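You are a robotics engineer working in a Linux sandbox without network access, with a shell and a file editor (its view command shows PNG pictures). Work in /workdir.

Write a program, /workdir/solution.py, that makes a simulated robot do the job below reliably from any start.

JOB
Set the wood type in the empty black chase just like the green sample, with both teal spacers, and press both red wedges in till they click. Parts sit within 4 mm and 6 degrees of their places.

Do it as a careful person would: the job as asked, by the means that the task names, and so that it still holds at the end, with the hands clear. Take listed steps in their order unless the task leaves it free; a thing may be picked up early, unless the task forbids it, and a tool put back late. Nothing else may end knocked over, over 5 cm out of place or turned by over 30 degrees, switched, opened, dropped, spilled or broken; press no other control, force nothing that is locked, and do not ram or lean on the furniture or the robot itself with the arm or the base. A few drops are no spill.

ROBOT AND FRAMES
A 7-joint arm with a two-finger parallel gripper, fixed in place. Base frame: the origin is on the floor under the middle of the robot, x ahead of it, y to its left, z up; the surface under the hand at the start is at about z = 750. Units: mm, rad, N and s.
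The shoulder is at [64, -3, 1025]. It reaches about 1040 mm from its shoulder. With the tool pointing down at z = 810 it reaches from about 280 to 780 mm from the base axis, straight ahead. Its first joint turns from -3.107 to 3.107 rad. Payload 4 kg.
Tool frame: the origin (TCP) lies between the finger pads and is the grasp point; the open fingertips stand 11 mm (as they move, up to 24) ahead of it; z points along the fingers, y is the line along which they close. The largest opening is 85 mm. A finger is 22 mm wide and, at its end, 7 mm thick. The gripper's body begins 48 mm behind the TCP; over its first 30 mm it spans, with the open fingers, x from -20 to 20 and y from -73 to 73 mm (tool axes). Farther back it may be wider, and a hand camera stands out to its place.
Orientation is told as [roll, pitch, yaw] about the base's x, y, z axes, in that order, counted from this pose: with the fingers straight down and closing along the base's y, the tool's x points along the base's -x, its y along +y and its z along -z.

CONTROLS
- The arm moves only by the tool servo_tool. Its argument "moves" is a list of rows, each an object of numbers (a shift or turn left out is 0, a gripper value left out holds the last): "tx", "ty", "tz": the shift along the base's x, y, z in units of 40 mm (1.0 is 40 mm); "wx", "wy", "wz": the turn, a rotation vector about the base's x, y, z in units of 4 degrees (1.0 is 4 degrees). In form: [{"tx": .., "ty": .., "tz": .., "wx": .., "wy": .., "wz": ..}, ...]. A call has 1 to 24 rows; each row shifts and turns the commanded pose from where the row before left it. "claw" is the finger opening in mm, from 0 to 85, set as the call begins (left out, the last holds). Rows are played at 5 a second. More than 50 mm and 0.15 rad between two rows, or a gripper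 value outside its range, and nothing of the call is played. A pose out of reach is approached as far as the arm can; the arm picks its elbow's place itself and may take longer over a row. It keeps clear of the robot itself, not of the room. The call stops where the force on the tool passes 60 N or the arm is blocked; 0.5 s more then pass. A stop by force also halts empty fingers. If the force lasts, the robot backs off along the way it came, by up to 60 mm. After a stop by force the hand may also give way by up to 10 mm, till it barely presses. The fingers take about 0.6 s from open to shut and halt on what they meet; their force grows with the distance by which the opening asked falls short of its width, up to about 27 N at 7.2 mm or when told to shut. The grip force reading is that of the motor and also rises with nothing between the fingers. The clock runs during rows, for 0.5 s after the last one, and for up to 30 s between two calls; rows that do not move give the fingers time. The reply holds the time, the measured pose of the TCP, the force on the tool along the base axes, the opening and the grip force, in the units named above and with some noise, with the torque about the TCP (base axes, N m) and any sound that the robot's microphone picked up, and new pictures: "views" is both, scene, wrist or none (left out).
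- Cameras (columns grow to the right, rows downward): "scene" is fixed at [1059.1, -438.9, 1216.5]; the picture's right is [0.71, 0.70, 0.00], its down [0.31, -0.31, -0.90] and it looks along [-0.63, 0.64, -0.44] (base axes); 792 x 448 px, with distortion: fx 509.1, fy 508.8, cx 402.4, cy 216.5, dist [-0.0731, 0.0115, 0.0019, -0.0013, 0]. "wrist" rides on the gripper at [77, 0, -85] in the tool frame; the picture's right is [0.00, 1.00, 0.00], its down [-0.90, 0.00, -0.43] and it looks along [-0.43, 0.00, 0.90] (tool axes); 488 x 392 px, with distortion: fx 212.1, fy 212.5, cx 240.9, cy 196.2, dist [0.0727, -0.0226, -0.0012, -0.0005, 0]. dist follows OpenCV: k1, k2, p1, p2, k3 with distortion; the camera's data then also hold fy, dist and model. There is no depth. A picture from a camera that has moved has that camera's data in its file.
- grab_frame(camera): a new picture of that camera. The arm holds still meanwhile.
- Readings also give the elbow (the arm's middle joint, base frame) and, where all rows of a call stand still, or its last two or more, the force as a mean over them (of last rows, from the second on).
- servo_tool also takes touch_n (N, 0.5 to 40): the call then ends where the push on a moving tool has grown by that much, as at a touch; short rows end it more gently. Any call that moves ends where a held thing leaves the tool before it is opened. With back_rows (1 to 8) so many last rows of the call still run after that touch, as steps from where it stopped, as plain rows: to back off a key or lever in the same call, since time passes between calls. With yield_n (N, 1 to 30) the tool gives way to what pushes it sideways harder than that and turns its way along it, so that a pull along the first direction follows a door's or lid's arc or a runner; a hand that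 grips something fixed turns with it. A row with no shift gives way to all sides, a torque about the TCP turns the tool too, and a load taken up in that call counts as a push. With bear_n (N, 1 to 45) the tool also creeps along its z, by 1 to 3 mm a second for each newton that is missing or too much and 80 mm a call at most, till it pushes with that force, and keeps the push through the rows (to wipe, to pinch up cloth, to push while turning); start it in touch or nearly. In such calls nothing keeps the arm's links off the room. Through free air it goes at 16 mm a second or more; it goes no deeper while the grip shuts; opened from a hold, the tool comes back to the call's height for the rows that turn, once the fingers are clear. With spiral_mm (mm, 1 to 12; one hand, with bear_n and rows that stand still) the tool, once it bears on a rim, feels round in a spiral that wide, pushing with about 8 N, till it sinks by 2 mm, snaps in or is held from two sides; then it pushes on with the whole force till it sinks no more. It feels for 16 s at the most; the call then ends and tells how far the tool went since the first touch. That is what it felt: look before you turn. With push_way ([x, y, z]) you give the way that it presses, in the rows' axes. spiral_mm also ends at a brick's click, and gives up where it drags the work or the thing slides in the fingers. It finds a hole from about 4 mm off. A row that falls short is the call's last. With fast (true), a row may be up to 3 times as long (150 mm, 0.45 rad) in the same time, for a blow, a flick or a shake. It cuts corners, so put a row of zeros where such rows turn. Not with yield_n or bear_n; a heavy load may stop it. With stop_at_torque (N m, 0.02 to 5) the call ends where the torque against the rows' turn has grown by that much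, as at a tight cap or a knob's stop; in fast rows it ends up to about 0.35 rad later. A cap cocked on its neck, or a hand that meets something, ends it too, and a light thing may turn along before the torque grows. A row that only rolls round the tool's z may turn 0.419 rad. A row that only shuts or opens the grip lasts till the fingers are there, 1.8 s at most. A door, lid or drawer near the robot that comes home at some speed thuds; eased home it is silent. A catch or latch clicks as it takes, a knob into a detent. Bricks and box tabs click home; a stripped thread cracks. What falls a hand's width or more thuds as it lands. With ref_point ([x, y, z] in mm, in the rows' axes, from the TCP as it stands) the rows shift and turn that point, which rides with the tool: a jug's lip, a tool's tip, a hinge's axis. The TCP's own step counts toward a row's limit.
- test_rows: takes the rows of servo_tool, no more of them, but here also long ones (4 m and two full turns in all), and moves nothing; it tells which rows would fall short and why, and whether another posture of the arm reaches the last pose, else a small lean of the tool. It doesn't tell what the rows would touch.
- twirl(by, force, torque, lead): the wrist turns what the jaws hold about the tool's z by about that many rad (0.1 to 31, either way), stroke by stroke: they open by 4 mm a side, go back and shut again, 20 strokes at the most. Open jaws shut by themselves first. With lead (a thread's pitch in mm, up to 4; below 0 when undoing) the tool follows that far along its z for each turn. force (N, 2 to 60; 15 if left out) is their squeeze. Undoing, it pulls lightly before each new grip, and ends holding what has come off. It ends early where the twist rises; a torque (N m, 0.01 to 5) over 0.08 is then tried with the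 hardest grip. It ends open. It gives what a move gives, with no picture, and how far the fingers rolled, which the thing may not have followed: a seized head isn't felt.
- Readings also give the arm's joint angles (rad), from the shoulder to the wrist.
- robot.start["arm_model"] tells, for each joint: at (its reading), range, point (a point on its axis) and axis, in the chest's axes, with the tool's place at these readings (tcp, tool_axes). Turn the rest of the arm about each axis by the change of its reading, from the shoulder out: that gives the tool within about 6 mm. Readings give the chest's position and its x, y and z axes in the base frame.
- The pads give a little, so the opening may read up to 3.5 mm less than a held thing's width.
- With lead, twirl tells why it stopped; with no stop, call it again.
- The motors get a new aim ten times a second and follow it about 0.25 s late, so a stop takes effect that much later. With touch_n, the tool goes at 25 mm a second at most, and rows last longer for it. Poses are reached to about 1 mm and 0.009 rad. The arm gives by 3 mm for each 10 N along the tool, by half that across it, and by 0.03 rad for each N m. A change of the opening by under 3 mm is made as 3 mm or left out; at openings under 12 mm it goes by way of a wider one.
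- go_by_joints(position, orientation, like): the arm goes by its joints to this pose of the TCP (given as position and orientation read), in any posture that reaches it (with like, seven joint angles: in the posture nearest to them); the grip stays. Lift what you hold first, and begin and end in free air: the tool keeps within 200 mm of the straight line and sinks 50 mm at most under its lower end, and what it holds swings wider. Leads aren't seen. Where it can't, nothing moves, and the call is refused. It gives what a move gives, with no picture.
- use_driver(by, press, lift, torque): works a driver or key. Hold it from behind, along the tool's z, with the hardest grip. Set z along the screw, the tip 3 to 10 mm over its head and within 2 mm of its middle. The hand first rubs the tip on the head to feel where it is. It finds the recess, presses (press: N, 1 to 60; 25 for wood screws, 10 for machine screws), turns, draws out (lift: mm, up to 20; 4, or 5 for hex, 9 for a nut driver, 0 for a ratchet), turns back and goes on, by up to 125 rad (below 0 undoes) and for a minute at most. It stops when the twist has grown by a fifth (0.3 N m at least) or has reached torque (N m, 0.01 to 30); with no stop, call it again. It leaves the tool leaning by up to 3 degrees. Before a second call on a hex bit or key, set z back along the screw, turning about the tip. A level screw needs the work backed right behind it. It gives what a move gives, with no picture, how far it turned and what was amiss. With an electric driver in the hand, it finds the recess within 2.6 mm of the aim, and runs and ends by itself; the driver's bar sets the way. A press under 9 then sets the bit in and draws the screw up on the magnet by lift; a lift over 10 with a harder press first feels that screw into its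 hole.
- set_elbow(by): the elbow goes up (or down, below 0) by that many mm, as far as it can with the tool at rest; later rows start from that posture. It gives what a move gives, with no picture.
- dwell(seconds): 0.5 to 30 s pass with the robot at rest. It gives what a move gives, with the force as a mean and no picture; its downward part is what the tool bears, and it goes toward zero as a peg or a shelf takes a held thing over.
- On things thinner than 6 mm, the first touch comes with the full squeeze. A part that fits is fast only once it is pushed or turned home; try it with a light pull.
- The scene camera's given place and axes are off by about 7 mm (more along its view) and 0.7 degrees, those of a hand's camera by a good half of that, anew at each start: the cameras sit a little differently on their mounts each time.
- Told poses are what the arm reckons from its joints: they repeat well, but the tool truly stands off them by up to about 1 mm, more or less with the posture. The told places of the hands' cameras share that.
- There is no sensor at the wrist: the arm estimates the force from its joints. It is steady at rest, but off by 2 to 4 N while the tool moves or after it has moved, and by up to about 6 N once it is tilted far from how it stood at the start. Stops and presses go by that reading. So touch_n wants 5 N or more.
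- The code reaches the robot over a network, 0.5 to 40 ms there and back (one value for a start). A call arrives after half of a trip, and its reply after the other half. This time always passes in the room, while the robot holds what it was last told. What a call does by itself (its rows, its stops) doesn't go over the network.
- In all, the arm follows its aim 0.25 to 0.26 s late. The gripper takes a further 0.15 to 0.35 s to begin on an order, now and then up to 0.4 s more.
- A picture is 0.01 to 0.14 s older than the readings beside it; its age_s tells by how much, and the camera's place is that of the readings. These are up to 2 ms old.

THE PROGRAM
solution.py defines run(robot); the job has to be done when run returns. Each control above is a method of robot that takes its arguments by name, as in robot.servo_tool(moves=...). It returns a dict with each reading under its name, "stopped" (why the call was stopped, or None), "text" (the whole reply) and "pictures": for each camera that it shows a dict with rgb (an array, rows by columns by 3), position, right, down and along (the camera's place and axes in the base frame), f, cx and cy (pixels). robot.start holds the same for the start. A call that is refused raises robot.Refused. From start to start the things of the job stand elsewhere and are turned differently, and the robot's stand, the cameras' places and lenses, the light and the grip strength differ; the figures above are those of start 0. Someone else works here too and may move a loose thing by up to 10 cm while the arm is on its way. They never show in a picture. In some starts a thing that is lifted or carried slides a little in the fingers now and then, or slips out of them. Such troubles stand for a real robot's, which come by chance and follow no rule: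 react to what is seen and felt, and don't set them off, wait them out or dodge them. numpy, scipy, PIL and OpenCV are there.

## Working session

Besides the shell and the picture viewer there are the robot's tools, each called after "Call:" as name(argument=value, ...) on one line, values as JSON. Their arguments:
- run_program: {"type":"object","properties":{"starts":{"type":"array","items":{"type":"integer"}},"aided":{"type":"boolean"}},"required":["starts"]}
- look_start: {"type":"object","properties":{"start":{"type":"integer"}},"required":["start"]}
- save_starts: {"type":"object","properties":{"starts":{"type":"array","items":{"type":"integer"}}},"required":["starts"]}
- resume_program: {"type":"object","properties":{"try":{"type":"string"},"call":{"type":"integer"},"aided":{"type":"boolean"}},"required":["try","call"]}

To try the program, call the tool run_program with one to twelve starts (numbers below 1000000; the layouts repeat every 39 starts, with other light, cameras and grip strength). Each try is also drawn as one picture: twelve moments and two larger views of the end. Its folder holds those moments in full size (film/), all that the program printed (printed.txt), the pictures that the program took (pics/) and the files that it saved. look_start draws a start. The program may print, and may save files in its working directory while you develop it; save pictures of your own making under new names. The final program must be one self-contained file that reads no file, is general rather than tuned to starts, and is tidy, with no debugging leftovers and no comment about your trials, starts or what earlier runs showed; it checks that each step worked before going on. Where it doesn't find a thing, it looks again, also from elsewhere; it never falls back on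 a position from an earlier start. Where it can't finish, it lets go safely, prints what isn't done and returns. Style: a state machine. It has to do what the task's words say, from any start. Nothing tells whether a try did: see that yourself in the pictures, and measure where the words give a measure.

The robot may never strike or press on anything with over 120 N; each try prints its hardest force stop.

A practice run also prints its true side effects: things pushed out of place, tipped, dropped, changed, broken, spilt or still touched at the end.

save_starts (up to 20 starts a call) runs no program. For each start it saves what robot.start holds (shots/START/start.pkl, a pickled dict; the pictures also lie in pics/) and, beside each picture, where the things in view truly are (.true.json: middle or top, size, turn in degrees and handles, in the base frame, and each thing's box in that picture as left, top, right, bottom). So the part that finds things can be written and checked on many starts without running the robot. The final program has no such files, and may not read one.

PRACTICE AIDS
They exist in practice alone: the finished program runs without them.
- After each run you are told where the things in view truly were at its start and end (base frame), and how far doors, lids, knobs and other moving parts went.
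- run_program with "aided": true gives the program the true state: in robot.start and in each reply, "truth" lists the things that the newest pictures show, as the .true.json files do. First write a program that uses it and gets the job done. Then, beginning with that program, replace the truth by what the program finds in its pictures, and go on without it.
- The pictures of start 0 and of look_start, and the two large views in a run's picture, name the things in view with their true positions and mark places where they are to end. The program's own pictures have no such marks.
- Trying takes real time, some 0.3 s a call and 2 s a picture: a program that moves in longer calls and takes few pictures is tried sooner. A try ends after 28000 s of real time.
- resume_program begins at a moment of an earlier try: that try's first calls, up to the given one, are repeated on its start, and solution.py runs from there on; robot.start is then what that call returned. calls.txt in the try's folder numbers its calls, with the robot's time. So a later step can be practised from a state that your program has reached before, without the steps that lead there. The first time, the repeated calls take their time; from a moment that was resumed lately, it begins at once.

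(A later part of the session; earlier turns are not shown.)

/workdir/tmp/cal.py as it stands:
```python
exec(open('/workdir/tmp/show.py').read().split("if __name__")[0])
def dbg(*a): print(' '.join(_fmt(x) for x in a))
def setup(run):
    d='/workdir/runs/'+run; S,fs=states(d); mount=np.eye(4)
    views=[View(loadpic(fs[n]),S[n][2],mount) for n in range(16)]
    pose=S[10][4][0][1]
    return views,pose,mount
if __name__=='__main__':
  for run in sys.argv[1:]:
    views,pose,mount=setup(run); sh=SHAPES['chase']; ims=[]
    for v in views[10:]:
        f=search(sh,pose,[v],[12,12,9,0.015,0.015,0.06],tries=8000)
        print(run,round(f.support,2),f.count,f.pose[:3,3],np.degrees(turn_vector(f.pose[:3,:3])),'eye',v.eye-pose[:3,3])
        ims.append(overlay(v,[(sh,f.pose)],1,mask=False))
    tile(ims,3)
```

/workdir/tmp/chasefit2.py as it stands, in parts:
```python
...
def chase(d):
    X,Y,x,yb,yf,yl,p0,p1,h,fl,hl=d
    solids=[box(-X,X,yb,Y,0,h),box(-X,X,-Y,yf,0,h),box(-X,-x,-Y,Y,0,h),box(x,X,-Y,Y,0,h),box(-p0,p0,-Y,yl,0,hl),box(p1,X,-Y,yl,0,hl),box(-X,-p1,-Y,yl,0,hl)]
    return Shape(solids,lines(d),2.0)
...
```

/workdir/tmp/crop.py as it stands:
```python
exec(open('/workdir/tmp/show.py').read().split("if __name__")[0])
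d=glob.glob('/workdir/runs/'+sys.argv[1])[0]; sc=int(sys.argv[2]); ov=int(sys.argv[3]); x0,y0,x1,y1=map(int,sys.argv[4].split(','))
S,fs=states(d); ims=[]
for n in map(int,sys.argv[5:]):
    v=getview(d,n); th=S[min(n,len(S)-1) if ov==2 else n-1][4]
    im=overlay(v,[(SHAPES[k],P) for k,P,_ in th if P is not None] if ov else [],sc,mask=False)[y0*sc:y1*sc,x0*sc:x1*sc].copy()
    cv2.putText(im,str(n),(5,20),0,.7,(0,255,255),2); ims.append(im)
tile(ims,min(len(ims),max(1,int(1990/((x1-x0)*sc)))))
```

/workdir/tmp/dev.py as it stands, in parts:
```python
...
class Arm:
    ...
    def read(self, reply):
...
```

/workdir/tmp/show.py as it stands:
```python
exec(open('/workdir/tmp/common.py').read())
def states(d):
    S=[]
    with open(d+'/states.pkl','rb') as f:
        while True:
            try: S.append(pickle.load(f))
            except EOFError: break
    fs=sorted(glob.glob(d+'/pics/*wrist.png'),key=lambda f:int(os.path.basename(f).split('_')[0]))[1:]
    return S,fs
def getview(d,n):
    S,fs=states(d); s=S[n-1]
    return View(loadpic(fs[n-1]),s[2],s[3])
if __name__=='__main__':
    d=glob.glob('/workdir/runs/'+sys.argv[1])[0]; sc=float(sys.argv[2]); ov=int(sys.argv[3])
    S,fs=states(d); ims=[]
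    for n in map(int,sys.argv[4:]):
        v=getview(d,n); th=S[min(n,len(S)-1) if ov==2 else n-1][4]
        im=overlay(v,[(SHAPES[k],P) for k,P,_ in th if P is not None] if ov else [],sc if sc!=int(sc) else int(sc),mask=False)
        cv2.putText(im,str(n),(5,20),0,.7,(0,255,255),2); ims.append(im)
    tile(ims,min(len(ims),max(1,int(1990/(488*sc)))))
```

Call:
run_program(starts=[123,124,125,126,127,128,129,130,131,132,133,134])

```text
start 123: the program ran to its end; ended at 826 s after 371 calls; force stops 0; side effects: none; picture: runs/024_start123/film.png
truly, at the start (base frame, mm): black chase middle [609.0, 264.0, 758.0], turned -23.0 degrees; letter d block middle [460.0, 466.0, 762.0], turned -15.0 degrees; letter g block middle [290.0, 518.0, 762.0], turned 91.0 degrees; letter s block middle [485.0, 204.0, 762.0], turned -156.0 degrees; letter a block middle [254.0, 423.0, 762.0], turned -175.0 degrees; letter n block middle [461.0, 376.0, 762.0], turned -47.0 degrees; letter e block middle [349.0, 469.0, 762.0], turned -165.0 degrees; letter r block middle [531.0, 121.0, 762.0], turned -170.0 degrees; spacing block middle [656.0, -52.0, 760.0], turned -128.0 degrees; spacing stick middle [731.0, -59.0, 760.0], turned -53.0 degrees; red wedge middle [771.0, 103.0, 756.0], turned -116.0 degrees; red wedge middle [713.0, 130.0, 756.0], turned 69.0 degrees; wooden paste brush middle [629.0, 431.0, 758.0], turned -43.0 degrees
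truly, at the end (base frame, mm): black chase middle [609.0, 264.0, 758.0], turned -23.0 degrees; letter d block middle [600.0, 283.0, 767.0], turned -23.0 degrees; letter g block middle [679.0, 249.0, 767.0], turned -23.0 degrees; letter s block middle [529.0, 313.0, 767.0], turned -23.0 degrees; letter a block middle [651.0, 261.0, 767.0], turned -23.0 degrees; letter n block middle [554.0, 303.0, 767.0], turned -23.0 degrees; letter e block middle [578.0, 293.0, 767.0], turned -23.0 degrees; letter r block middle [625.0, 272.0, 767.0], turned -23.0 degrees; spacing block middle [701.0, 239.0, 765.0], turned -23.0 degrees; spacing stick middle [604.0, 251.0, 765.0], turned 157.0 degrees; red wedge middle [649.0, 216.0, 767.0], turned -23.0 degrees; red wedge middle [548.0, 260.0, 767.0], turned -24.0 degrees; wooden paste brush middle [629.0, 431.0, 758.0], turned -43.0 degrees; red flat brush middle [795.0, 286.0, 758.0], turned -41.0 degrees; grey cover board middle [739.0, 456.0, 754.0], turned -42.0 degrees; paste dish middle [629.0, 545.0, 762.0], turned -45.0 degrees
carry: the arm did not get there (stopped in row 6: the held thing left the tool; the commanded pose is now the measured one)
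Done.

start 124: the program ran to its end; ended at 875 s after 401 calls; force stops 0; side effects: none; picture: runs/024_start124/film.png
truly, at the start (base frame, mm): black chase middle [584.0, 241.0, 758.0], turned -166.0 degrees; letter d block middle [405.0, 412.0, 762.0], turned 69.0 degrees; letter g block middle [439.0, 467.0, 762.0], turned -133.0 degrees; letter s block middle [483.0, 115.0, 762.0], turned 52.0 degrees; letter a block middle [342.0, 322.0, 762.0], turned -132.0 degrees; letter n block middle [422.0, 604.0, 764.0], turned -145.0 degrees; letter e block middle [305.0, 482.0, 762.0], turned 52.0 degrees; letter r block middle [403.0, 266.0, 762.0], turned -117.0 degrees; spacing block middle [751.0, 116.0, 760.0], turned -106.0 degrees; spacing stick middle [724.0, -27.0, 760.0], turned 131.0 degrees; red wedge middle [753.0, 207.0, 756.0], turned 34.0 degrees; red wedge middle [714.0, 59.0, 756.0], turned -68.0 degrees; blue glued book block middle [172.0, 610.0, 786.0], turned 48.0 degrees; rust glued book block middle [170.0, 608.0, 762.0], turned 45.0 degrees; rubber stamp middle [325.0, 672.0, 789.0], turned -45.0 degrees; bone folder middle [521.0, 583.0, 756.0], turned -38.0 degrees
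truly, at the end (base frame, mm): black chase middle [584.0, 241.0, 758.0], turned -166.0 degrees; letter d block middle [603.0, 232.0, 767.0], turned -166.0 degrees; letter g block middle [520.0, 210.0, 767.0], turned -166.0 degrees; letter s block middle [678.0, 251.0, 767.0], turned -166.0 degrees; letter a block middle [549.0, 218.0, 767.0], turned -166.0 degrees; letter n block middle [652.0, 244.0, 767.0], turned -166.0 degrees; letter e block middle [627.0, 238.0, 767.0], turned -166.0 degrees; letter r block middle [578.0, 225.0, 767.0], turned -166.0 degrees; spacing block middle [497.0, 205.0, 765.0], turned -166.0 degrees; spacing stick middle [580.0, 255.0, 765.0], turned -166.0 degrees; red wedge middle [524.0, 255.0, 767.0], turned -166.0 degrees; red wedge middle [631.0, 282.0, 767.0], turned -166.0 degrees; wooden paste brush middle [647.0, 439.0, 758.0], turned -44.0 degrees; red flat brush middle [811.0, 291.0, 758.0], turned -42.0 degrees; grey cover board middle [757.0, 462.0, 754.0], turned -43.0 degrees; cream cover board middle [876.0, 350.0, 754.0], turned -43.0 degrees
truly, parts that move: punch lever turns from 0 (shut) to 13 (open) degrees: -0 at the start, -0 to -0 on the way, -0 at the end
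Done.

start 125: the program ran to its end; ended at 834 s after 368 calls; force stops 0; side effects: none; picture: runs/024_start125/film.png
truly, at the start (base frame, mm): black chase middle [609.0, 282.0, 758.0], turned -41.0 degrees; letter d block middle [456.0, 548.0, 763.0], turned 107.0 degrees; letter g block middle [475.0, 405.0, 762.0], turned 115.0 degrees; letter s block middle [521.0, 195.0, 762.0], turned 137.0 degrees; letter a block middle [324.0, 343.0, 762.0], turned 115.0 degrees; letter n block middle [197.0, 614.0, 762.0], turned -94.0 degrees; letter e block middle [440.0, 299.0, 762.0], turned -161.0 degrees; letter r block middle [254.0, 440.0, 762.0], turned 10.0 degrees; spacing block middle [826.0, 169.0, 760.0], turned 36.0 degrees; spacing stick middle [694.0, -32.0, 760.0], turned -42.0 degrees; red wedge middle [595.0, 70.0, 756.0], turned -131.0 degrees; red wedge middle [712.0, 33.0, 756.0], turned -16.0 degrees
truly, at the end (base frame, mm): black chase middle [609.0, 282.0, 758.0], turned -41.0 degrees; letter d block middle [606.0, 304.0, 767.0], turned -41.0 degrees; letter g block middle [671.0, 247.0, 767.0], turned -41.0 degrees; letter s block middle [547.0, 354.0, 767.0], turned -41.0 degrees; letter a block middle [648.0, 267.0, 767.0], turned -41.0 degrees; letter n block middle [568.0, 336.0, 767.0], turned -41.0 degrees; letter e block middle [587.0, 319.0, 767.0], turned -41.0 degrees; letter r block middle [626.0, 286.0, 767.0], turned -41.0 degrees; spacing block middle [690.0, 231.0, 765.0], turned -41.0 degrees; spacing stick middle [600.0, 271.0, 765.0], turned 139.0 degrees; red wedge middle [632.0, 225.0, 767.0], turned -41.0 degrees; red wedge middle [549.0, 297.0, 767.0], turned -40.0 degrees; red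 flat brush middle [744.0, 366.0, 758.0], turned -40.0 degrees; wooden paste brush middle [577.0, 509.0, 758.0], turned -42.0 degrees; cream cover board middle [808.0, 426.0, 754.0], turned -41.0 degrees; green sample chase middle [868.0, -2.0, 776.0], turned -45.0 degrees
carry: the arm did not get there (stopped in row 4: the held thing left the tool; the commanded pose is now the measured one)
Done.

start 126: the program ran to its end; ended at 825 s after 380 calls; force stops 0; side effects: none; picture: runs/024_start126/film.png
truly, at the start (base frame, mm): black chase middle [532.0, 244.0, 758.0], turned -39.0 degrees; letter d block middle [356.0, 433.0, 762.0], turned 126.0 degrees; letter g block middle [173.0, 439.0, 762.0], turned 62.0 degrees; letter s block middle [524.0, 387.0, 762.0], turned 57.0 degrees; letter a block middle [249.0, 387.0, 762.0], turned 112.0 degrees; letter n block middle [372.0, 321.0, 762.0], turned -131.0 degrees; letter e block middle [440.0, 449.0, 762.0], turned 162.0 degrees; letter r block middle [412.0, 366.0, 762.0], turned -74.0 degrees; spacing block middle [699.0, 120.0, 760.0], turned -6.0 degrees; spacing stick middle [711.0, -114.0, 760.0], turned 144.0 degrees; red wedge middle [638.0, 58.0, 756.0], turned -103.0 degrees; red wedge middle [717.0, 211.0, 756.0], turned -165.0 degrees; wooden paste brush middle [558.0, 431.0, 758.0], turned -43.0 degrees; left table drawer middle [373.0, 444.0, 658.0], slid to 0.0 (shut 0.0, open 320.0); bone folder middle [431.0, 573.0, 756.0], turned -37.0 degrees; paste dish middle [558.0, 545.0, 762.0], turned -45.0 degrees
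truly, at the end (base frame, mm): black chase middle [532.0, 244.0, 758.0], turned -39.0 degrees; letter d block middle [528.0, 265.0, 767.0], turned -39.0 degrees; letter g block middle [596.0, 211.0, 767.0], turned -39.0 degrees; letter s block middle [468.0, 313.0, 767.0], turned -39.0 degrees; letter a block middle [572.0, 230.0, 767.0], turned -39.0 degrees; letter n block middle [489.0, 296.0, 767.0], turned -39.0 degrees; letter e block middle [509.0, 280.0, 767.0], turned -39.0 degrees; letter r block middle [549.0, 248.0, 767.0], turned -39.0 degrees; spacing block middle [614.0, 196.0, 765.0], turned 141.0 degrees; spacing stick middle [524.0, 233.0, 765.0], turned -39.0 degrees; red wedge middle [558.0, 188.0, 767.0], turned -39.0 degrees; red wedge middle [472.0, 256.0, 767.0], turned -38.0 degrees; wooden paste brush middle [558.0, 431.0, 758.0], turned -43.0 degrees; red flat brush middle [724.0, 286.0, 758.0], turned -41.0 degrees; grey cover board middle [668.0, 456.0, 754.0], turned -42.0 degrees; paste dish middle [558.0, 545.0, 762.0], turned -45.0 degrees
truly, parts that move: left table drawer slides from 0 (shut) to 320 (open) mm: 0 at the start, 0 to 0 on the way, 0 at the end; right table drawer slides from 0 (shut) to 320 (open) mm: 0 at the start, 0 to 0 on the way, 0 at the end
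Done.

start 127: the program ran to its end; ended at 822 s after 374 calls; force stops 0; side effects: none; picture: runs/024_start127/film.png
truly, at the start (base frame, mm): black chase middle [678.0, 198.0, 758.0], turned -39.0 degrees; letter d block middle [480.0, 219.0, 762.0], turned 30.0 degrees; letter g block middle [476.0, 364.0, 762.0], turned -135.0 degrees; letter s block middle [507.0, 136.0, 762.0], turned 162.0 degrees; letter a block middle [349.0, 518.0, 762.0], turned -156.0 degrees; letter n block middle [268.0, 397.0, 762.0], turned 168.0 degrees; letter e block middle [525.0, 287.0, 762.0], turned 145.0 degrees; letter r block middle [426.0, 325.0, 762.0], turned 63.0 degrees; spacing block middle [558.0, 87.0, 760.0], turned 32.0 degrees; spacing stick middle [698.0, -27.0, 760.0], turned -55.0 degrees; red wedge middle [758.0, 42.0, 756.0], turned 153.0 degrees; red wedge middle [598.0, 123.0, 756.0], turned 171.0 degrees
truly, at the end (base frame, mm): black chase middle [678.0, 198.0, 758.0], turned -39.0 degrees; letter d block middle [674.0, 219.0, 767.0], turned -39.0 degrees; letter g block middle [741.0, 165.0, 767.0], turned -39.0 degrees; letter s block middle [614.0, 268.0, 767.0], turned -39.0 degrees; letter a block middle [717.0, 184.0, 767.0], turned -39.0 degrees; letter n block middle [635.0, 251.0, 767.0], turned -39.0 degrees; letter e block middle [655.0, 235.0, 767.0], turned -39.0 degrees; letter r block middle [695.0, 202.0, 767.0], turned -39.0 degrees; spacing block middle [759.0, 150.0, 765.0], turned 141.0 degrees; spacing stick middle [669.0, 187.0, 765.0], turned 141.0 degrees; red wedge middle [703.0, 142.0, 767.0], turned -40.0 degrees; red wedge middle [618.0, 211.0, 767.0], turned -39.0 degrees; red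 flat brush middle [830.0, 251.0, 758.0], turned -41.0 degrees; wooden paste brush middle [664.0, 396.0, 758.0], turned -43.0 degrees; cream cover board middle [894.0, 311.0, 754.0], turned -42.0 degrees; grey cover board middle [774.0, 421.0, 754.0], turned -42.0 degrees
truly, parts that move: right table drawer slides from 0 (shut) to 320 (open) mm: 0 at the start, 0 to 0 on the way, 0 at the end
grip: the jaws did not get the block
Done.

start 128: the program ran to its end; ended at 873 s after 403 calls; force stops 0; side effects: none; picture: runs/024_start128/film.png
truly, at the start (base frame, mm): black chase middle [566.0, 302.0, 758.0], turned -135.0 degrees; letter d block middle [247.0, 543.0, 762.0], turned 163.0 degrees; letter g block middle [317.0, 413.0, 762.0], turned -79.0 degrees; letter s block middle [358.0, 472.0, 762.0], turned -123.0 degrees; letter a block middle [419.0, 602.0, 762.0], turned -57.0 degrees; letter n block middle [555.0, 448.0, 762.0], turned -18.0 degrees; letter e block middle [468.0, 508.0, 762.0], turned 144.0 degrees; letter r block middle [404.0, 366.0, 762.0], turned -4.0 degrees; spacing block middle [654.0, 201.0, 760.0], turned -138.0 degrees; spacing stick middle [679.0, 77.0, 760.0], turned 151.0 degrees; red wedge middle [554.0, 165.0, 756.0], turned 37.0 degrees; red wedge middle [690.0, 245.0, 756.0], turned -45.0 degrees
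truly, at the end (base frame, mm): black chase middle [566.0, 302.0, 758.0], turned -135.0 degrees; letter d block middle [588.0, 304.0, 767.0], turned -135.0 degrees; letter g block middle [526.0, 243.0, 767.0], turned -135.0 degrees; letter s block middle [642.0, 358.0, 767.0], turned -135.0 degrees; letter a block middle [548.0, 265.0, 767.0], turned -135.0 degrees; letter n block middle [623.0, 339.0, 767.0], turned -135.0 degrees; letter e block middle [605.0, 321.0, 767.0], turned -135.0 degrees; letter r block middle [569.0, 285.0, 767.0], turned -135.0 degrees; spacing block middle [510.0, 227.0, 765.0], turned -135.0 degrees; spacing stick middle [556.0, 312.0, 765.0], turned -135.0 degrees; red wedge middle [585.0, 361.0, 767.0], turned -135.0 degrees; red wedge middle [507.0, 284.0, 767.0], turned -135.0 degrees; wooden paste brush middle [593.0, 537.0, 758.0], turned -43.0 degrees; red flat brush middle [759.0, 392.0, 758.0], turned -41.0 degrees; grey cover board middle [703.0, 562.0, 754.0], turned -42.0 degrees; left table drawer middle [408.0, 550.0, 658.0], slid to 0.0 (shut 0.0, open 320.0)
truly, parts that move: right table drawer slides from 0 (shut) to 320 (open) mm: 0 at the start, 0 to 0 on the way, 0 at the end; left table drawer slides from 0 (shut) to 320 (open) mm: 0 at the start, 0 to 0 on the way, 0 at the end
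carry: the arm did not get there (stopped in row 10: the held thing left the tool; the commanded pose is now the measured one)
insert: the D lies badly in the jaws
insert: the D lies badly in the jaws
carry: the arm did not get there (stopped in row 9: the held thing left the tool; the commanded pose is now the measured one)
Done.

start 129: the program ran to its end; ended at 844 s after 379 calls; force stops 0; side effects: none; picture: runs/024_start129/film.png
truly, at the start (base frame, mm): black chase middle [675.0, 297.0, 758.0], turned 130.0 degrees; letter d block middle [521.0, 441.0, 762.0], turned -113.0 degrees; letter g block middle [437.0, 558.0, 762.0], turned 174.0 degrees; letter s block middle [402.0, 369.0, 762.0], turned 56.0 degrees; letter a block middle [391.0, 477.0, 762.0], turned 46.0 degrees; letter n block middle [478.0, 362.0, 762.0], turned 40.0 degrees; letter e block middle [245.0, 511.0, 762.0], turned 103.0 degrees; letter r block middle [340.0, 560.0, 762.0], turned -85.0 degrees; spacing block middle [626.0, 163.0, 760.0], turned -152.0 degrees; spacing stick middle [759.0, 143.0, 760.0], turned -125.0 degrees; red wedge middle [720.0, 6.0, 756.0], turned 0.0 degrees; red wedge middle [556.0, 272.0, 756.0], turned 175.0 degrees
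truly, at the end (base frame, mm): black chase middle [675.0, 297.0, 758.0], turned 130.0 degrees; letter d block middle [675.0, 275.0, 767.0], turned 130.0 degrees; letter g block middle [619.0, 341.0, 767.0], turned 130.0 degrees; letter s block middle [725.0, 217.0, 767.0], turned 130.0 degrees; letter a block middle [639.0, 318.0, 767.0], turned 130.0 degrees; letter n block middle [707.0, 237.0, 767.0], turned 130.0 degrees; letter e block middle [690.0, 257.0, 767.0], turned 130.0 degrees; letter r block middle [657.0, 296.0, 767.0], turned 130.0 degrees; spacing block middle [604.0, 359.0, 765.0], turned 130.0 degrees; spacing stick middle [685.0, 306.0, 765.0], turned 130.0 degrees; red wedge middle [732.0, 273.0, 767.0], turned 130.0 degrees; red wedge middle [660.0, 357.0, 767.0], turned -50.0 degrees; red flat brush middle [795.0, 357.0, 758.0], turned -41.0 degrees; cream cover board middle [859.0, 417.0, 754.0], turned -42.0 degrees; wooden paste brush middle [629.0, 502.0, 758.0], turned -43.0 degrees; grey cover board middle [739.0, 527.0, 754.0], turned -42.0 degrees
grip: the jaws did not get the A
Done.

start 130: the program ran to its end; ended at 900 s after 415 calls; force stops 0; side effects: none; picture: runs/024_start130/film.png
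truly, at the start (base frame, mm): black chase middle [569.0, 233.0, 758.0], turned -43.0 degrees; letter d block middle [443.0, 389.0, 762.0], turned 24.0 degrees; letter g block middle [325.0, 487.0, 762.0], turned 51.0 degrees; letter s block middle [363.0, 401.0, 762.0], turned -13.0 degrees; letter a block middle [516.0, 116.0, 762.0], turned -16.0 degrees; letter n block middle [365.0, 282.0, 762.0], turned 90.0 degrees; letter e block middle [294.0, 418.0, 762.0], turned 62.0 degrees; letter r block middle [254.0, 515.0, 762.0], turned -61.0 degrees; spacing block middle [405.0, 177.0, 760.0], turned 11.0 degrees; spacing stick middle [655.0, -49.0, 760.0], turned -17.0 degrees; red wedge middle [432.0, 236.0, 756.0], turned -70.0 degrees; red wedge middle [744.0, 101.0, 756.0], turned 13.0 degrees; red flat brush middle [724.0, 286.0, 758.0], turned -41.0 degrees; wooden paste brush middle [558.0, 431.0, 758.0], turned -43.0 degrees
truly, at the end (base frame, mm): black chase middle [569.0, 233.0, 758.0], turned -43.0 degrees; letter d block middle [567.0, 254.0, 767.0], turned -43.0 degrees; letter g block middle [630.0, 195.0, 767.0], turned -43.0 degrees; letter s block middle [511.0, 307.0, 767.0], turned -43.0 degrees; letter a block middle [608.0, 216.0, 767.0], turned -43.0 degrees; letter n block middle [531.0, 288.0, 767.0], turned -43.0 degrees; letter e block middle [549.0, 271.0, 767.0], turned -43.0 degrees; letter r block middle [587.0, 236.0, 767.0], turned -43.0 degrees; spacing block middle [648.0, 179.0, 765.0], turned 137.0 degrees; spacing stick middle [560.0, 223.0, 765.0], turned -43.0 degrees; red wedge middle [590.0, 175.0, 767.0], turned -43.0 degrees; red wedge middle [510.0, 250.0, 767.0], turned -43.0 degrees; wooden paste brush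 middle [558.0, 431.0, 758.0], turned -43.0 degrees; red flat brush middle [724.0, 286.0, 758.0], turned -41.0 degrees; grey cover board middle [668.0, 456.0, 754.0], turned -42.0 degrees; cream cover board middle [788.0, 346.0, 754.0], turned -42.0 degrees
truly, parts that move: right table drawer slides from 0 (shut) to 320 (open) mm: 0 at the start, 0 to 0 on the way, 0 at the end; journal front cover turns from 90 (shut) to 0 (open) degrees: 88.7 at the start, 88.7 to 88.7 on the way, 88.7 at the end; cream journal page turns from 89 (shut) to 5 (open) degrees: 88.9 at the start, 88.9 to 88.9 on the way, 88.9 at the end
Done.

start 131: the program ran to its end; ended at 704 s after 332 calls; force stops 0; side effects: none; picture: runs/024_start131/film.png
truly, at the start (base frame, mm): black chase middle [616.0, 310.0, 758.0], turned -45.0 degrees; letter d block middle [428.0, 587.0, 763.0], turned -106.0 degrees; letter g block middle [426.0, 393.0, 762.0], turned -125.0 degrees; letter s block middle [349.0, 542.0, 762.0], turned -116.0 degrees; letter a block middle [320.0, 386.0, 762.0], turned 136.0 degrees; letter n block middle [483.0, 444.0, 762.0], turned -119.0 degrees; letter e block middle [277.0, 476.0, 762.0], turned 118.0 degrees; letter r block middle [476.0, 305.0, 762.0], turned 164.0 degrees; spacing block middle [489.0, 161.0, 760.0], turned -18.0 degrees; spacing stick middle [673.0, 26.0, 760.0], turned -59.0 degrees; red wedge middle [711.0, 109.0, 756.0], turned 18.0 degrees; red wedge middle [746.0, 200.0, 756.0], turned -158.0 degrees; blue glued book block middle [136.0, 646.0, 786.0], turned 48.0 degrees; rust glued book block middle [134.0, 643.0, 762.0], turned 45.0 degrees; rubber stamp middle [290.0, 707.0, 789.0],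 turned -45.0 degrees
truly, at the end (base frame, mm): black chase middle [616.0, 310.0, 758.0], turned -45.0 degrees; letter d block middle [615.0, 331.0, 767.0], turned -45.0 degrees; letter g block middle [675.0, 270.0, 767.0], turned -45.0 degrees; letter s block middle [560.0, 386.0, 767.0], turned -45.0 degrees; letter a block middle [654.0, 292.0, 767.0], turned -45.0 degrees; letter n block middle [579.0, 367.0, 767.0], turned -45.0 degrees; letter e block middle [597.0, 348.0, 767.0], turned -45.0 degrees; letter r block middle [633.0, 312.0, 767.0], turned -45.0 degrees; spacing block middle [692.0, 253.0, 765.0], turned 135.0 degrees; spacing stick middle [606.0, 300.0, 765.0], turned 135.0 degrees; red wedge middle [557.0, 329.0, 767.0], turned -46.0 degrees; red wedge middle [635.0, 251.0, 767.0], turned -45.0 degrees; red flat brush middle [776.0, 322.0, 758.0], turned -42.0 degrees; wooden paste brush middle [613.0, 470.0, 758.0], turned -44.0 degrees; cream cover board middle [841.0, 380.0, 754.0], turned -43.0 degrees; grey cover board middle [723.0, 493.0, 754.0], turned -43.0 degrees
Done.

start 132: the program ran to its end; ended at 880 s after 391 calls; force stops 0; side effects: none; picture: runs/024_start132/film.png
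truly, at the start (base frame, mm): black chase middle [662.0, 331.0, 758.0], turned -49.0 degrees; letter d block middle [539.0, 474.0, 762.0], turned -114.0 degrees; letter g block middle [375.0, 566.0, 762.0], turned 151.0 degrees; letter s block middle [424.0, 529.0, 762.0], turned -67.0 degrees; letter a block middle [407.0, 365.0, 762.0], turned 36.0 degrees; letter n block middle [430.0, 295.0, 762.0], turned 50.0 degrees; letter e block middle [630.0, 188.0, 762.0], turned 64.0 degrees; letter r block middle [552.0, 276.0, 762.0], turned 43.0 degrees; spacing block middle [772.0, 204.0, 760.0], turned -19.0 degrees; spacing stick middle [621.0, 126.0, 760.0], turned -39.0 degrees; red wedge middle [824.0, 124.0, 756.0], turned -174.0 degrees; red wedge middle [737.0, -16.0, 756.0], turned 126.0 degrees
truly, at the end (base frame, mm): black chase middle [662.0, 331.0, 758.0], turned -49.0 degrees; letter d block middle [662.0, 352.0, 767.0], turned -49.0 degrees; letter g block middle [719.0, 287.0, 767.0], turned -49.0 degrees; letter s block middle [611.0, 410.0, 767.0], turned -49.0 degrees; letter a block middle [699.0, 310.0, 767.0], turned -49.0 degrees; letter n block middle [629.0, 390.0, 767.0], turned -49.0 degrees; letter e block middle [646.0, 370.0, 767.0], turned -49.0 degrees; letter r block middle [680.0, 332.0, 767.0], turned -49.0 degrees; spacing block middle [735.0, 269.0, 765.0], turned -49.0 degrees; spacing stick middle [652.0, 321.0, 765.0], turned -49.0 degrees; red wedge middle [605.0, 353.0, 767.0], turned -49.0 degrees; red wedge middle [678.0, 271.0, 767.0], turned -49.0 degrees; red flat brush middle [795.0, 357.0, 758.0], turned -41.0 degrees; wooden paste brush middle [629.0, 502.0, 758.0], turned -43.0 degrees; cream cover board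 middle [859.0, 416.0, 754.0], turned -42.0 degrees; grey cover board middle [739.0, 527.0, 754.0], turned -42.0 degrees
grip: the jaws did not get the G
Done.

start 133: the program ran to its end; ended at 843 s after 386 calls; force stops 0; side effects: none; picture: runs/024_start133/film.png
truly, at the start (base frame, mm): black chase middle [685.0, 328.0, 758.0], turned -45.0 degrees; letter d block middle [430.0, 393.0, 762.0], turned -46.0 degrees; letter g block middle [492.0, 314.0, 762.0], turned 92.0 degrees; letter s block middle [637.0, 236.0, 762.0], turned 68.0 degrees; letter a block middle [453.0, 518.0, 762.0], turned -105.0 degrees; letter n block middle [428.0, 589.0, 762.0], turned 38.0 degrees; letter e block middle [572.0, 283.0, 762.0], turned -49.0 degrees; letter r block middle [361.0, 485.0, 762.0], turned 16.0 degrees; spacing block middle [875.0, 143.0, 760.0], turned -44.0 degrees; spacing stick middle [727.0, 88.0, 760.0], turned 128.0 degrees; red wedge middle [855.0, 209.0, 756.0], turned 177.0 degrees; red wedge middle [797.0, 118.0, 756.0], turned 50.0 degrees; blue glued book block middle [242.0, 681.0, 786.0], turned 48.0 degrees
truly, at the end (base frame, mm): black chase middle [685.0, 328.0, 758.0], turned -45.0 degrees; letter d block middle [683.0, 350.0, 767.0], turned -45.0 degrees; letter g block middle [744.0, 288.0, 767.0], turned -45.0 degrees; letter s block middle [629.0, 404.0, 767.0], turned -45.0 degrees; letter a block middle [723.0, 310.0, 767.0], turned -45.0 degrees; letter n block middle [648.0, 385.0, 767.0], turned -45.0 degrees; letter e block middle [666.0, 367.0, 767.0], turned -45.0 degrees; letter r block middle [702.0, 331.0, 767.0], turned -45.0 degrees; spacing block middle [762.0, 270.0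, 765.0], turned 135.0 degrees; spacing stick middle [675.0, 318.0, 765.0], turned -45.0 degrees; red wedge middle [704.0, 270.0, 767.0], turned -45.0 degrees; red wedge middle [626.0, 348.0, 767.0], turned -45.0 degrees; wooden paste brush middle [700.0, 502.0, 758.0], turned -43.0 degrees; paste dish middle [700.0, 615.0, 762.0], turned -45.0 degrees; grey cover board middle [809.0, 527.0, 754.0], turned -42.0 degrees; bone folder middle [572.0, 644.0, 756.0], turned -37.0 degrees
Done.

start 134: the program ran to its end; ended at 800 s after 368 calls; force stops 0; side effects: none; picture: runs/024_start134/film.png
truly, at the start (base frame, mm): black chase middle [641.0, 348.0, 758.0], turned -52.0 degrees; letter d block middle [399.0, 347.0, 762.0], turned -95.0 degrees; letter g block middle [290.0, 579.0, 762.0], turned -38.0 degrees; letter s block middle [545.0, 196.0, 762.0], turned -17.0 degrees; letter a block middle [451.0, 399.0, 762.0], turned -128.0 degrees; letter n block middle [354.0, 485.0, 762.0], turned -125.0 degrees; letter e block middle [232.0, 518.0, 762.0], turned 43.0 degrees; letter r block middle [448.0, 562.0, 762.0], turned -104.0 degrees; spacing block middle [677.0, 100.0, 760.0], turned 110.0 degrees; spacing stick middle [769.0, 63.0, 760.0], turned -122.0 degrees; red wedge middle [764.0, 243.0, 756.0], turned 31.0 degrees; red wedge middle [852.0, 185.0, 756.0], turned 32.0 degrees
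truly, at the end (base frame, mm): black chase middle [641.0, 348.0, 758.0], turned -52.0 degrees; letter d block middle [642.0, 369.0, 767.0], turned -52.0 degrees; letter g block middle [695.0, 301.0, 767.0], turned -52.0 degrees; letter s block middle [595.0, 430.0, 767.0], turned -52.0 degrees; letter a block middle [677.0, 325.0, 767.0], turned -52.0 degrees; letter n block middle [612.0, 409.0, 767.0], turned -52.0 degrees; letter e block middle [627.0, 388.0, 767.0], turned -52.0 degrees; letter r block middle [659.0, 348.0, 767.0], turned -52.0 degrees; spacing block middle [710.0, 282.0, 765.0], turned -52.0 degrees; spacing stick middle [631.0, 339.0, 765.0], turned -52.0 degrees; red wedge middle [585.0, 374.0, 767.0], turned -52.0 degrees; red wedge middle [653.0, 287.0, 767.0], turned -52.0 degrees; red flat brush middle [795.0, 357.0, 758.0], turned -41.0 degrees; wooden paste brush middle [629.0, 502.0, 758.0], turned -43.0 degrees; cream cover board middle [859.0, 417.0, 754.0], turned -42.0 degrees; grey cover board middle [739.0, 527.0, 754.0], turned -42.0 degrees
Done.
```

```bash
cd /workdir; for r in 022_start106 024_start127 024_start129 024_start132; do echo "## $r"; grep -B5 -A28 'did not get the' runs/$r/debug.txt | grep -v '^snap\|^ hunt\|^chase\|^seat' | cut -c1-150 | head -14; done; cat > tmp/health.py <<'EOF'
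import glob,re,sys,os
import numpy as np
for d in sorted(sum((glob.glob('/workdir/runs/'+g) for g in sys.argv[1:]),[])):
    L=open(d+'/debug.txt').read().split('\n'); out=[]; st=None; cpu=0; nsurv=0
    for l in L:
        if l.startswith('== '):
            st=l.split()[1:]; nsurv+=st[0]=='survey'
            if st[0] in('nudge','seek'): out.append(':'.join(st))
        if l.startswith('snap'): cpu=float(l.split()[3])
        m=re.match(r'measure (\w+) (\d+) \w+ sup (\S+) (\S+) \d+ worst (\S+) col (\S+)',l)
        if m and st[0] in('locate','approach','verify','review') and (max(float(m[3]),float(m[4]))<0.68 or float(m[5])<0.55 or float(m[6])<0.7): out.append('%s:%s(%s,%s,%s)'%(st[0][:3],m[1],m[3],m[5],m[6]))
        m=re.match(r'in_hand (\w+) (\S+)',l)
        if m and float(m[2])<0.62: out.append('hand:%s(%s)'%(m[1],m[2]))
        m=re.match(r'chase (\S+) (\d+)',l)
        if m and st[0] in('inspect','verify') and float(m[1])<0.64: out.append('chase(%s,%s)'%(m[1],m[2]))
        m=re.match(r'seat (\w+) (\d\S+)',l)
        if m and float(m[2])>(3 if m[1]!='stick' else 4.3): out.append('off:%s(%s)'%(m[1],m[2]))
        if l.startswith('ends'):
            v=[float(x) for x in re.findall(r'\((0\.\d+|1\.0),',l)]
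            if len(v)==2 and abs(v[0]-v[1])<0.035: out.append('ends:%s%s'%(l.split()[1],v))
        if l.startswith('streak'):
            a,b=map(float,l.split()[1:])
            if abs(a-b)<0.05: out.append(l)
        if l.startswith('refind'): out.append(l)
    print(os.path.basename(d),'cpu %.0f surv %d'%(cpu,nsurv),' '.join(out))
EOF
python3 tmp/health.py '023_*' '024_*'
```

```text
## 022_start106
== approach D
measure D 2 flat sup 0.91 0.92 474 worst 0.93 col 1.00 d [-0.1 0.3 -0.0 0.0 -0.0 -0.3]
== grip D
grip 0.00 [0.0 -0.6 0.6 -0.0 0.0 0.2] [-2.1 0.8 0.5]
TROUBLE the jaws did not get the D 
== recover D
== seek D
measure D 4 flat sup 0.93 0.92 1124 worst 0.92 col 1.00 d [-0.2 0.2 0.1 0.5 0.7 -0.2]
== seek D
look back 25
look back 25
## 024_start127
== approach block
measure block 2 flat sup 0.84 0.87 218 worst 0.85 col 1.00 d [0.1 1.5 3.8 3.7 -0.4 -0.1]
== grip block
grip 0.00 [0.4 0.7 0.9 0.2 0.2 -0.0] [1.2 -0.5 -1.2]
TROUBLE the jaws did not get the block 
== recover block
== seek block
measure block 4 flat sup 0.53 0.45 118 worst 0.00 col 0.00 d [7.8 2.0 0.5 -0.1 -0.3 0.0]
measure block 4 flat sup 0.90 0.91 506 worst 0.82 col 1.00 d [0.2 -0.0 0.4 -0.9 -1.0 0.3]
== seek block
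## 024_start129
== approach A
measure A 2 flat sup 0.99 0.99 466 worst 0.98 col 1.00 d [0.1 -0.0 -0.3 -0.0 -0.0 0.0]
== grip A
grip 0.00 [0.6 -0.2 -0.4 0.1 0.1 -0.1] [2.5 -0.1 -0.8]
TROUBLE the jaws did not get the A 
== recover A
== seek A
measure A 4 flat sup 0.92 0.93 1143 worst 0.85 col 1.00 d [-0.1 0.2 0.1 0.6 0.2 0.0]
== seek A
## 024_start132
== approach G
measure G 2 flat sup 0.96 0.94 484 worst 0.94 col 1.00 d [0.0 -0.1 0.1 -0.0 0.0 0.1]
== grip G
grip 0.00 [-0.3 0.4 -0.1 0.1 0.1 -0.1] [0.2 0.3 1.9]
TROUBLE the jaws did not get the G 
== recover G
== seek G
measure G 4 flat sup 0.78 0.82 141 worst 0.00 col 0.18 d [-11.5 -0.1 0.3 -0.0 0.0 3.0]
measure G 4 flat sup 0.92 0.88 1134 worst 0.96 col 1.00 d [0.1 0.2 -0.1 0.4 -0.7 -0.2]
== seek G
023_start107 cpu 107 surv 2 rev:S(0.00,0.00,0.00) rev:S(0.00,0.00,0.00) off:stick(4.36) rev:S(0.00,0.00,0.00)
023_start110 cpu 123 surv 2 chase(0.63,191)
023_start112 cpu 100 surv 1 
023_start114 cpu 95 surv 1 seek:wedge
023_start115 cpu 180 surv 2 app:N(0.62,0.35,1.00) seek:N app:wedge(0.63,0.64,1.00) loc:wedge(0.62,0.71,1.00) app:wedge(0.64,0.79,1.00) rev:block(0.00,0.00,0.00) loc:wedge(0.57,0.68,1.00) seek:wedge seek:wedge ends:wedge[0.601, 0.596] app:wedge(0.54,0.34,1.00) seek:wedge rev:S(0.00,0.00,0.00)
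023_start116 cpu 73 surv 1 off:stick(4.37)
023_start117 cpu 77 surv 1 chase(0.59,308)
023_start118 cpu 127 surv 2 app:D(0.60,0.78,1.00) loc:wedge(0.56,0.91,1.00) seek:wedge
023_start119 cpu 116 surv 1 app:block(0.52,0.29,1.00) seek:block seek:block seek:wedge ends:wedge[0.887, 0.878]
023_start120 cpu 72 surv 1 off:block(3.65)
023_start121 cpu 120 surv 1 app:S(0.56,0.36,1.00) seek:S seek:N
023_start122 cpu 68 surv 1 
024_start123 cpu 174 surv 1 app:E(0.60,0.30,1.00) seek:E seek:A
024_start124 cpu 192 surv 1 app:S(0.44,0.17,1.00) seek:S seek:S ends:wedge[0.814, 0.801]
024_start125 cpu 189 surv 1 seek:R app:R(0.77,0.06,1.00) seek:R seek:R off:stick(4.34) off:stick(4.53)
024_start126 cpu 132 surv 1 rev:S(0.00,0.00,0.00) rev:S(0.00,0.00,0.00) rev:S(0.00,0.00,0.00)
024_start127 cpu 155 surv 1 seek:block seek:block
024_start128 cpu 185 surv 1 seek:N seek:A loc:wedge(0.64,0.75,1.00) loc:wedge(0.52,0.54,1.00) app:wedge(0.54,0.66,1.00) loc:wedge(0.61,0.60,1.00) app:wedge(0.55,0.62,1.00)
024_start129 cpu 176 surv 1 off:S(3.75) seek:A seek:A rev:S(0.00,0.00,0.00) rev:block(0.00,0.00,0.00) rev:S(0.00,0.00,0.00) rev:S(1.00,1.00,0.00)
024_start130 cpu 235 surv 2 app:N(0.49,0.09,1.00) seek:N seek:N rev:S(0.00,0.00,0.00) rev:E(0.62,0.63,1.00) off:stick(4.49) rev:S(0.00,0.00,0.00)
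024_start131 cpu 121 surv 1 
024_start132 cpu 198 surv 1 seek:G seek:G rev:block(0.00,0.00,0.00) rev:block(0.00,0.00,0.00) rev:block(0.00,0.00,0.00)
024_start133 cpu 153 surv 1 rev:S(0.00,0.00,0.00) rev:S(0.00,0.00,0.00)
024_start134 cpu 146 surv 1 
```

```bash
cd /workdir && awk '/== locate wedge/{p=1} p' runs/024_start128/debug.txt | grep '^==\|^snap\|^measure w\|^ends' | cut -c1-120 | head -70
```

```text
== locate wedge
snap 77 cpu 146.31
measure wedge 1 flat sup 0.90 0.96 110 worst 0.91 col 1.00 d [0.3 -0.0 1.6 -0.0 -0.4 -0.0]
snap 78 cpu 146.75
snap 79 cpu 146.80
measure wedge 3 flat sup 0.64 0.62 397 worst 0.75 col 1.00 d [0.3 -0.0 -0.9 0.0 -0.7 -0.0]
== plan_step wedge
measure wedge 3 flat sup 0.63 0.64 397 worst 0.78 col 1.00 d [0.0 0.0 0.0 -0.0 0.0 0.0]
measure wedge 3 flat sup 0.54 0.55 397 worst 0.69 col 1.00 d [0.1 0.0 -0.2 -0.0 -0.3 -0.0]
ends wedge [(0.635, 397), None]
== approach wedge
snap 80 cpu 149.87
measure wedge 4 flat sup 0.65 0.68 556 worst 0.78 col 1.00 d [0.5 0.7 -0.2 -0.0 -0.2 0.0]
== grip wedge
== carry wedge
== inspect wedge
snap 81 cpu 150.96
== set_down wedge
== choose wedge
== locate wedge
snap 82 cpu 152.54
measure wedge 1 flat sup 0.94 0.95 90 worst 0.94 col 1.00 d [2.5 -0.6 0.0 0.0 0.0 -0.5]
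snap 83 cpu 153.17
snap 84 cpu 153.22
measure wedge 3 FREE sup 0.52 0.67 387 worst 0.54 col 1.00 d [-0.1 -1.2 0.5 -2.3 -0.8 -1.1]
== plan_step wedge
measure wedge 3 FREE sup 0.51 0.65 387 worst 0.44 col 1.00 d [0.2 0.2 -0.1 0.2 -0.2 0.3]
measure wedge 3 FREE sup 0.40 0.53 549 worst 0.27 col 1.00 d [0.1 -2.0 -0.4 -4.9 -1.3 -0.5]
ends wedge [None, None]
== approach wedge
snap 85 cpu 155.17
measure wedge 4 FREE sup 0.54 0.66 547 worst 0.66 col 1.00 d [-1.3 -0.2 1.2 -0.1 3.0 -0.1]
== grip wedge
== carry wedge
== inspect wedge
snap 86 cpu 155.87
== insert wedge
== verify wedge
snap 87 cpu 157.64
measure wedge 1 flat sup 0.93 0.98 94 worst 0.94 col 1.00 d [0.2 0.3 0.8 0.0 0.2 0.2]
== choose wedge
== review wedge
snap 88 cpu 158.16
measure wedge 1 flat sup 0.75 0.77 133 worst 0.78 col 1.00 d [-0.2 -0.1 0.4 -0.0 -0.0 -0.3]
== choose wedge
== locate wedge
snap 89 cpu 160.78
measure wedge 1 flat sup 0.90 0.90 110 worst 0.90 col 1.00 d [0.6 -0.0 0.6 -0.0 -0.1 -0.0]
snap 90 cpu 161.00
snap 91 cpu 161.05
measure wedge 3 FREE sup 0.77 0.87 394 worst 0.84 col 1.00 d [0.2 0.9 -0.1 0.2 0.1 -0.8]
== plan_step wedge
measure wedge 3 FREE sup 0.78 0.86 397 worst 0.85 col 1.00 d [0.0 -0.1 0.0 -0.3 -0.0 0.1]
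measure wedge 3 flat sup 0.71 0.76 394 worst 0.73 col 1.00 d [-0.2 0.8 -0.2 -0.2 0.0 -0.8]
ends wedge [(0.856, 397), (0.713, 394)]
== approach wedge
snap 92 cpu 167.91
measure wedge 4 flat sup 0.80 0.83 548 worst 0.85 col 1.00 d [-0.2 -0.8 -0.0 0.1 -0.1 0.7]
== grip wedge
== carry wedge
== inspect wedge
snap 93 cpu 169.05
== set_down wedge
== choose wedge
== locate wedge
snap 94 cpu 170.70
measure wedge 1 flat sup 0.86 0.92 110 worst 0.89 col 1.00 d [-1.0 0.0 -1.2 -0.0 -0.4 -0.0]
snap 95 cpu 170.99
snap 96 cpu 171.04
measure wedge 3 FREE sup 0.77 0.85 394 worst 0.86 col 1.00 d [0.0 1.2 -0.0 -0.8 0.4 -0.3]
```

```bash
cd /workdir && grep '^mount' runs/02[34]*/debug.txt | cut -c6-100; python3 tmp/crop.py '024_start128' 6 2 170,90,320,230 82 83 84 85; cat tmp/cal2.py | head -50
```

```text
023_start107/debug.txt:mount [-2.8 0.6 -5.3 -0.2 0.0 -0.2] [558.2 193.8 750.0 0.0 -0.0 -45.1]
023_start110/debug.txt:mount [1.1 4.1 0.3 0.0 0.4 0.1] [551.8 172.3 750.0 0.0 0.0 -45.0]
023_start112/debug.txt:mount [-2.2 7.2 -4.7 -0.1 0.3 0.3] [613.6 310.2 750.0 0.0 -0.0 25.1]
023_start114/debug.txt:mount [-4.9 -0.4 5.1 0.1 0.0 0.1] [570.0 167.2 750.0 0.0 -0.0 143.8]
023_start115/debug.txt:mount [-5.6 4.3 -1.5 -0.3 0.0 -0.5] [554.2 313.5 750.0 0.0 -0.0 -44.9]
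023_start116/debug.txt:mount [-1.0 0.9 -2.5 0.3 0.3 0.3] [657.6 207.9 750.0 -0.0 -0.0 -44.8]
023_start117/debug.txt:mount [2.1 -1.4 -9.1 0.1 0.1 0.1] [566.9 218.5 750.0 0.0 0.0 -64.6]
023_start118/debug.txt:mount [5.1 -1.9 4.6 -0.4 0.2 0.5] [682.8 207.5 750.0 0.0 -0.0 -43.0]
023_start119/debug.txt:mount [4.7 -1.0 1.8 0.2 -0.3 0.5] [573.9 278.3 750.0 0.0 -0.0 -63.1]
023_start120/debug.txt:mount [-0.8 -4.0 -2.2 -0.2 -0.0 -0.4] [615.2 309.4 750.0 -0.0 -0.0 -44.6
023_start121/debug.txt:mount [0.3 2.1 -0.9 -0.2 -0.4 0.0] [491.5 313.1 750.0 -0.0 0.0 169.5]
023_start122/debug.txt:mount [2.1 -0.5 -4.7 0.1 -0.1 0.3] [581.3 263.0 750.0 -0.0 -0.0 -45.7]
024_start123/debug.txt:mount [3.5 -1.0 2.5 -0.1 -0.3 -0.2] [608.0 263.3 750.0 -0.0 0.0 -23.3]
024_start124/debug.txt:mount [2.4 -1.0 -5.2 -0.1 -0.1 0.1] [583.8 241.1 750.0 0.0 -0.0 -165.8]
024_start125/debug.txt:mount [0.8 2.3 5.3 0.3 0.1 0.0] [608.5 281.2 750.0 -0.0 0.0 -40.9]
024_start126/debug.txt:mount [2.2 3.2 -2.7 0.1 0.1 -0.2] [532.6 244.8 750.0 0.0 0.0 -38.5]
024_start127/debug.txt:mount [2.0 0.4 0.8 0.3 -0.2 -0.0] [677.2 199.1 750.0 -0.0 -0.0 -39.3]
024_start128/debug.txt:mount [-1.4 -2.1 2.9 0.4 0.1 0.3] [564.6 302.2 750.0 0.0 -0.0 -135.2]
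024_start129/debug.txt:mount [1.7 0.0 1.1 0.2 0.1 -0.3] [675.3 296.0 750.0 -0.0 -0.0 130.5]
024_start130/debug.txt:mount [-2.5 0.0 -1.4 0.1 0.1 0.2] [569.5 231.9 750.0 -0.0 -0.0 -43.2]
024_start131/debug.txt:mount [1.8 0.0 -7.6 -0.4 -0.1 -0.0] [615.0 308.8 750.0 0.0 -0.0 -45.3]
024_start132/debug.txt:mount [-2.0 -4.5 8.3 -0.6 -0.0 0.2] [662.7 330.7 750.0 -0.0 0.0 -48.7]
024_start133/debug.txt:mount [3.0 0.7 -4.9 0.3 -0.2 0.3] [685.5 328.5 750.0 -0.0 -0.0 -45.1]
024_start134/debug.txt:mount [4.9 0.1 -9.4 0.1 0.0 0.0] [640.6 349.3 750.0 0.0 -0.0 -52.1]
__name__='x'; exec(open('/workdir/tmp/cal.py').read())
sh=SHAPES['chase']
def gather(views,pose,far):
    out=[]
    for view in views:
        if view.sees(carry(pose,sh.points)).mean()<0.3: continue
        found = search(sh, pose, [view], [12, 12, 9, 0.015, 0.015, 0.06], tries=5000)
        if found.support > 0.65 and found.count>150:
            points, normals, offset, weight = edge_matches(view, sh, found.pose, (), 1.2)
            out.append((view, carry(inv(found.pose), points), normals, np.sqrt(weight), view.project(points) + normals * offset[:, None]))
    return out
def solve(matches,pose,mount,prior,wob):
    n=len(matches)
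    def misses(x):
        mount[:] = twist(x[:6])
        moved = pose @ shift(*x[6:8]) @ spin(z=x[8])
        r=[((view.project(carry(moved@(twist(x[9+6*k:15+6*k]) if wob else np.eye(4)), points)) - spots) * normals).sum(1) * weight for k,(view, points, normals, weight, spots) in enumerate(matches)]
        if prior: r.append(prior*x[:6]/[4,4,4,.007,.007,.007])
        if wob: r.append(prior*(x[9:].reshape(-1,6)/[.6,.6,.6,.002,.002,.002]).ravel())
        return np.concatenate(r)
    x = least_squares(misses, np.zeros(9+6*n*wob), x_scale="jac").x
    if not wob: x = least_squares(misses, x, x_scale="jac", loss="cauchy", f_scale=0.7).x
    misses(x)
    return x,pose @ shift(*x[6:8]) @ spin(z=x[8])
def holds(d):
    H=[]
    with open(d+'/holds.pkl','rb') as f:
        while True:
            try: H.append(pickle.load(f))
            except EOFError: return H
for run in sys.argv[1:]:
    d='/workdir/runs/'+run
    if not os.path.exists(d+'/holds.pkl'): continue
    views,pose,mount=setup(run); S,fs=states(d)
    T=[P for k,P in truth(int(run.split('start')[1])) if k=='chase'][0]
    near=gather(views[10:],pose,0); far=gather(views[:10],pose,1)
    H=[h for h in holds(d) if h[1] in 'NDRA'][:3]
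    hv=[View(loadpic(fs[n-1]),S[n-1][2],mount) for n,_,_ in H]
    for name,m,prior,wob in (('near',near,0,0),('all ',near+far,0,0),('wobN',near,2,1),('wobA',near+far,2,1)):
        x,P=solve(m,pose,mount,prior,wob); o=[]
        for (n,k,Q),v in zip(H,hv):
            axes=frame(carry(Q,SHAPES[k].middle),v.tool[:3,:3])
            f=search(SHAPES[k],Q,[v],[3,3.5,3,.02,.03,.03],axes=axes,tries=4000)
            o.append(untwist(inv(axes)@f.pose@inv(Q)@axes))
        print(run[-8:],name,len(m),_fmt(x[:6]*[1,1,1,57.3,57.3,57.3]),'chase err',_fmt(dbg_diff(T,P)[[0,1,5]]),'hand',_fmt(np.median(o,0)*[1,1,1,57.3,57.3,57.3]),flush=True)
```

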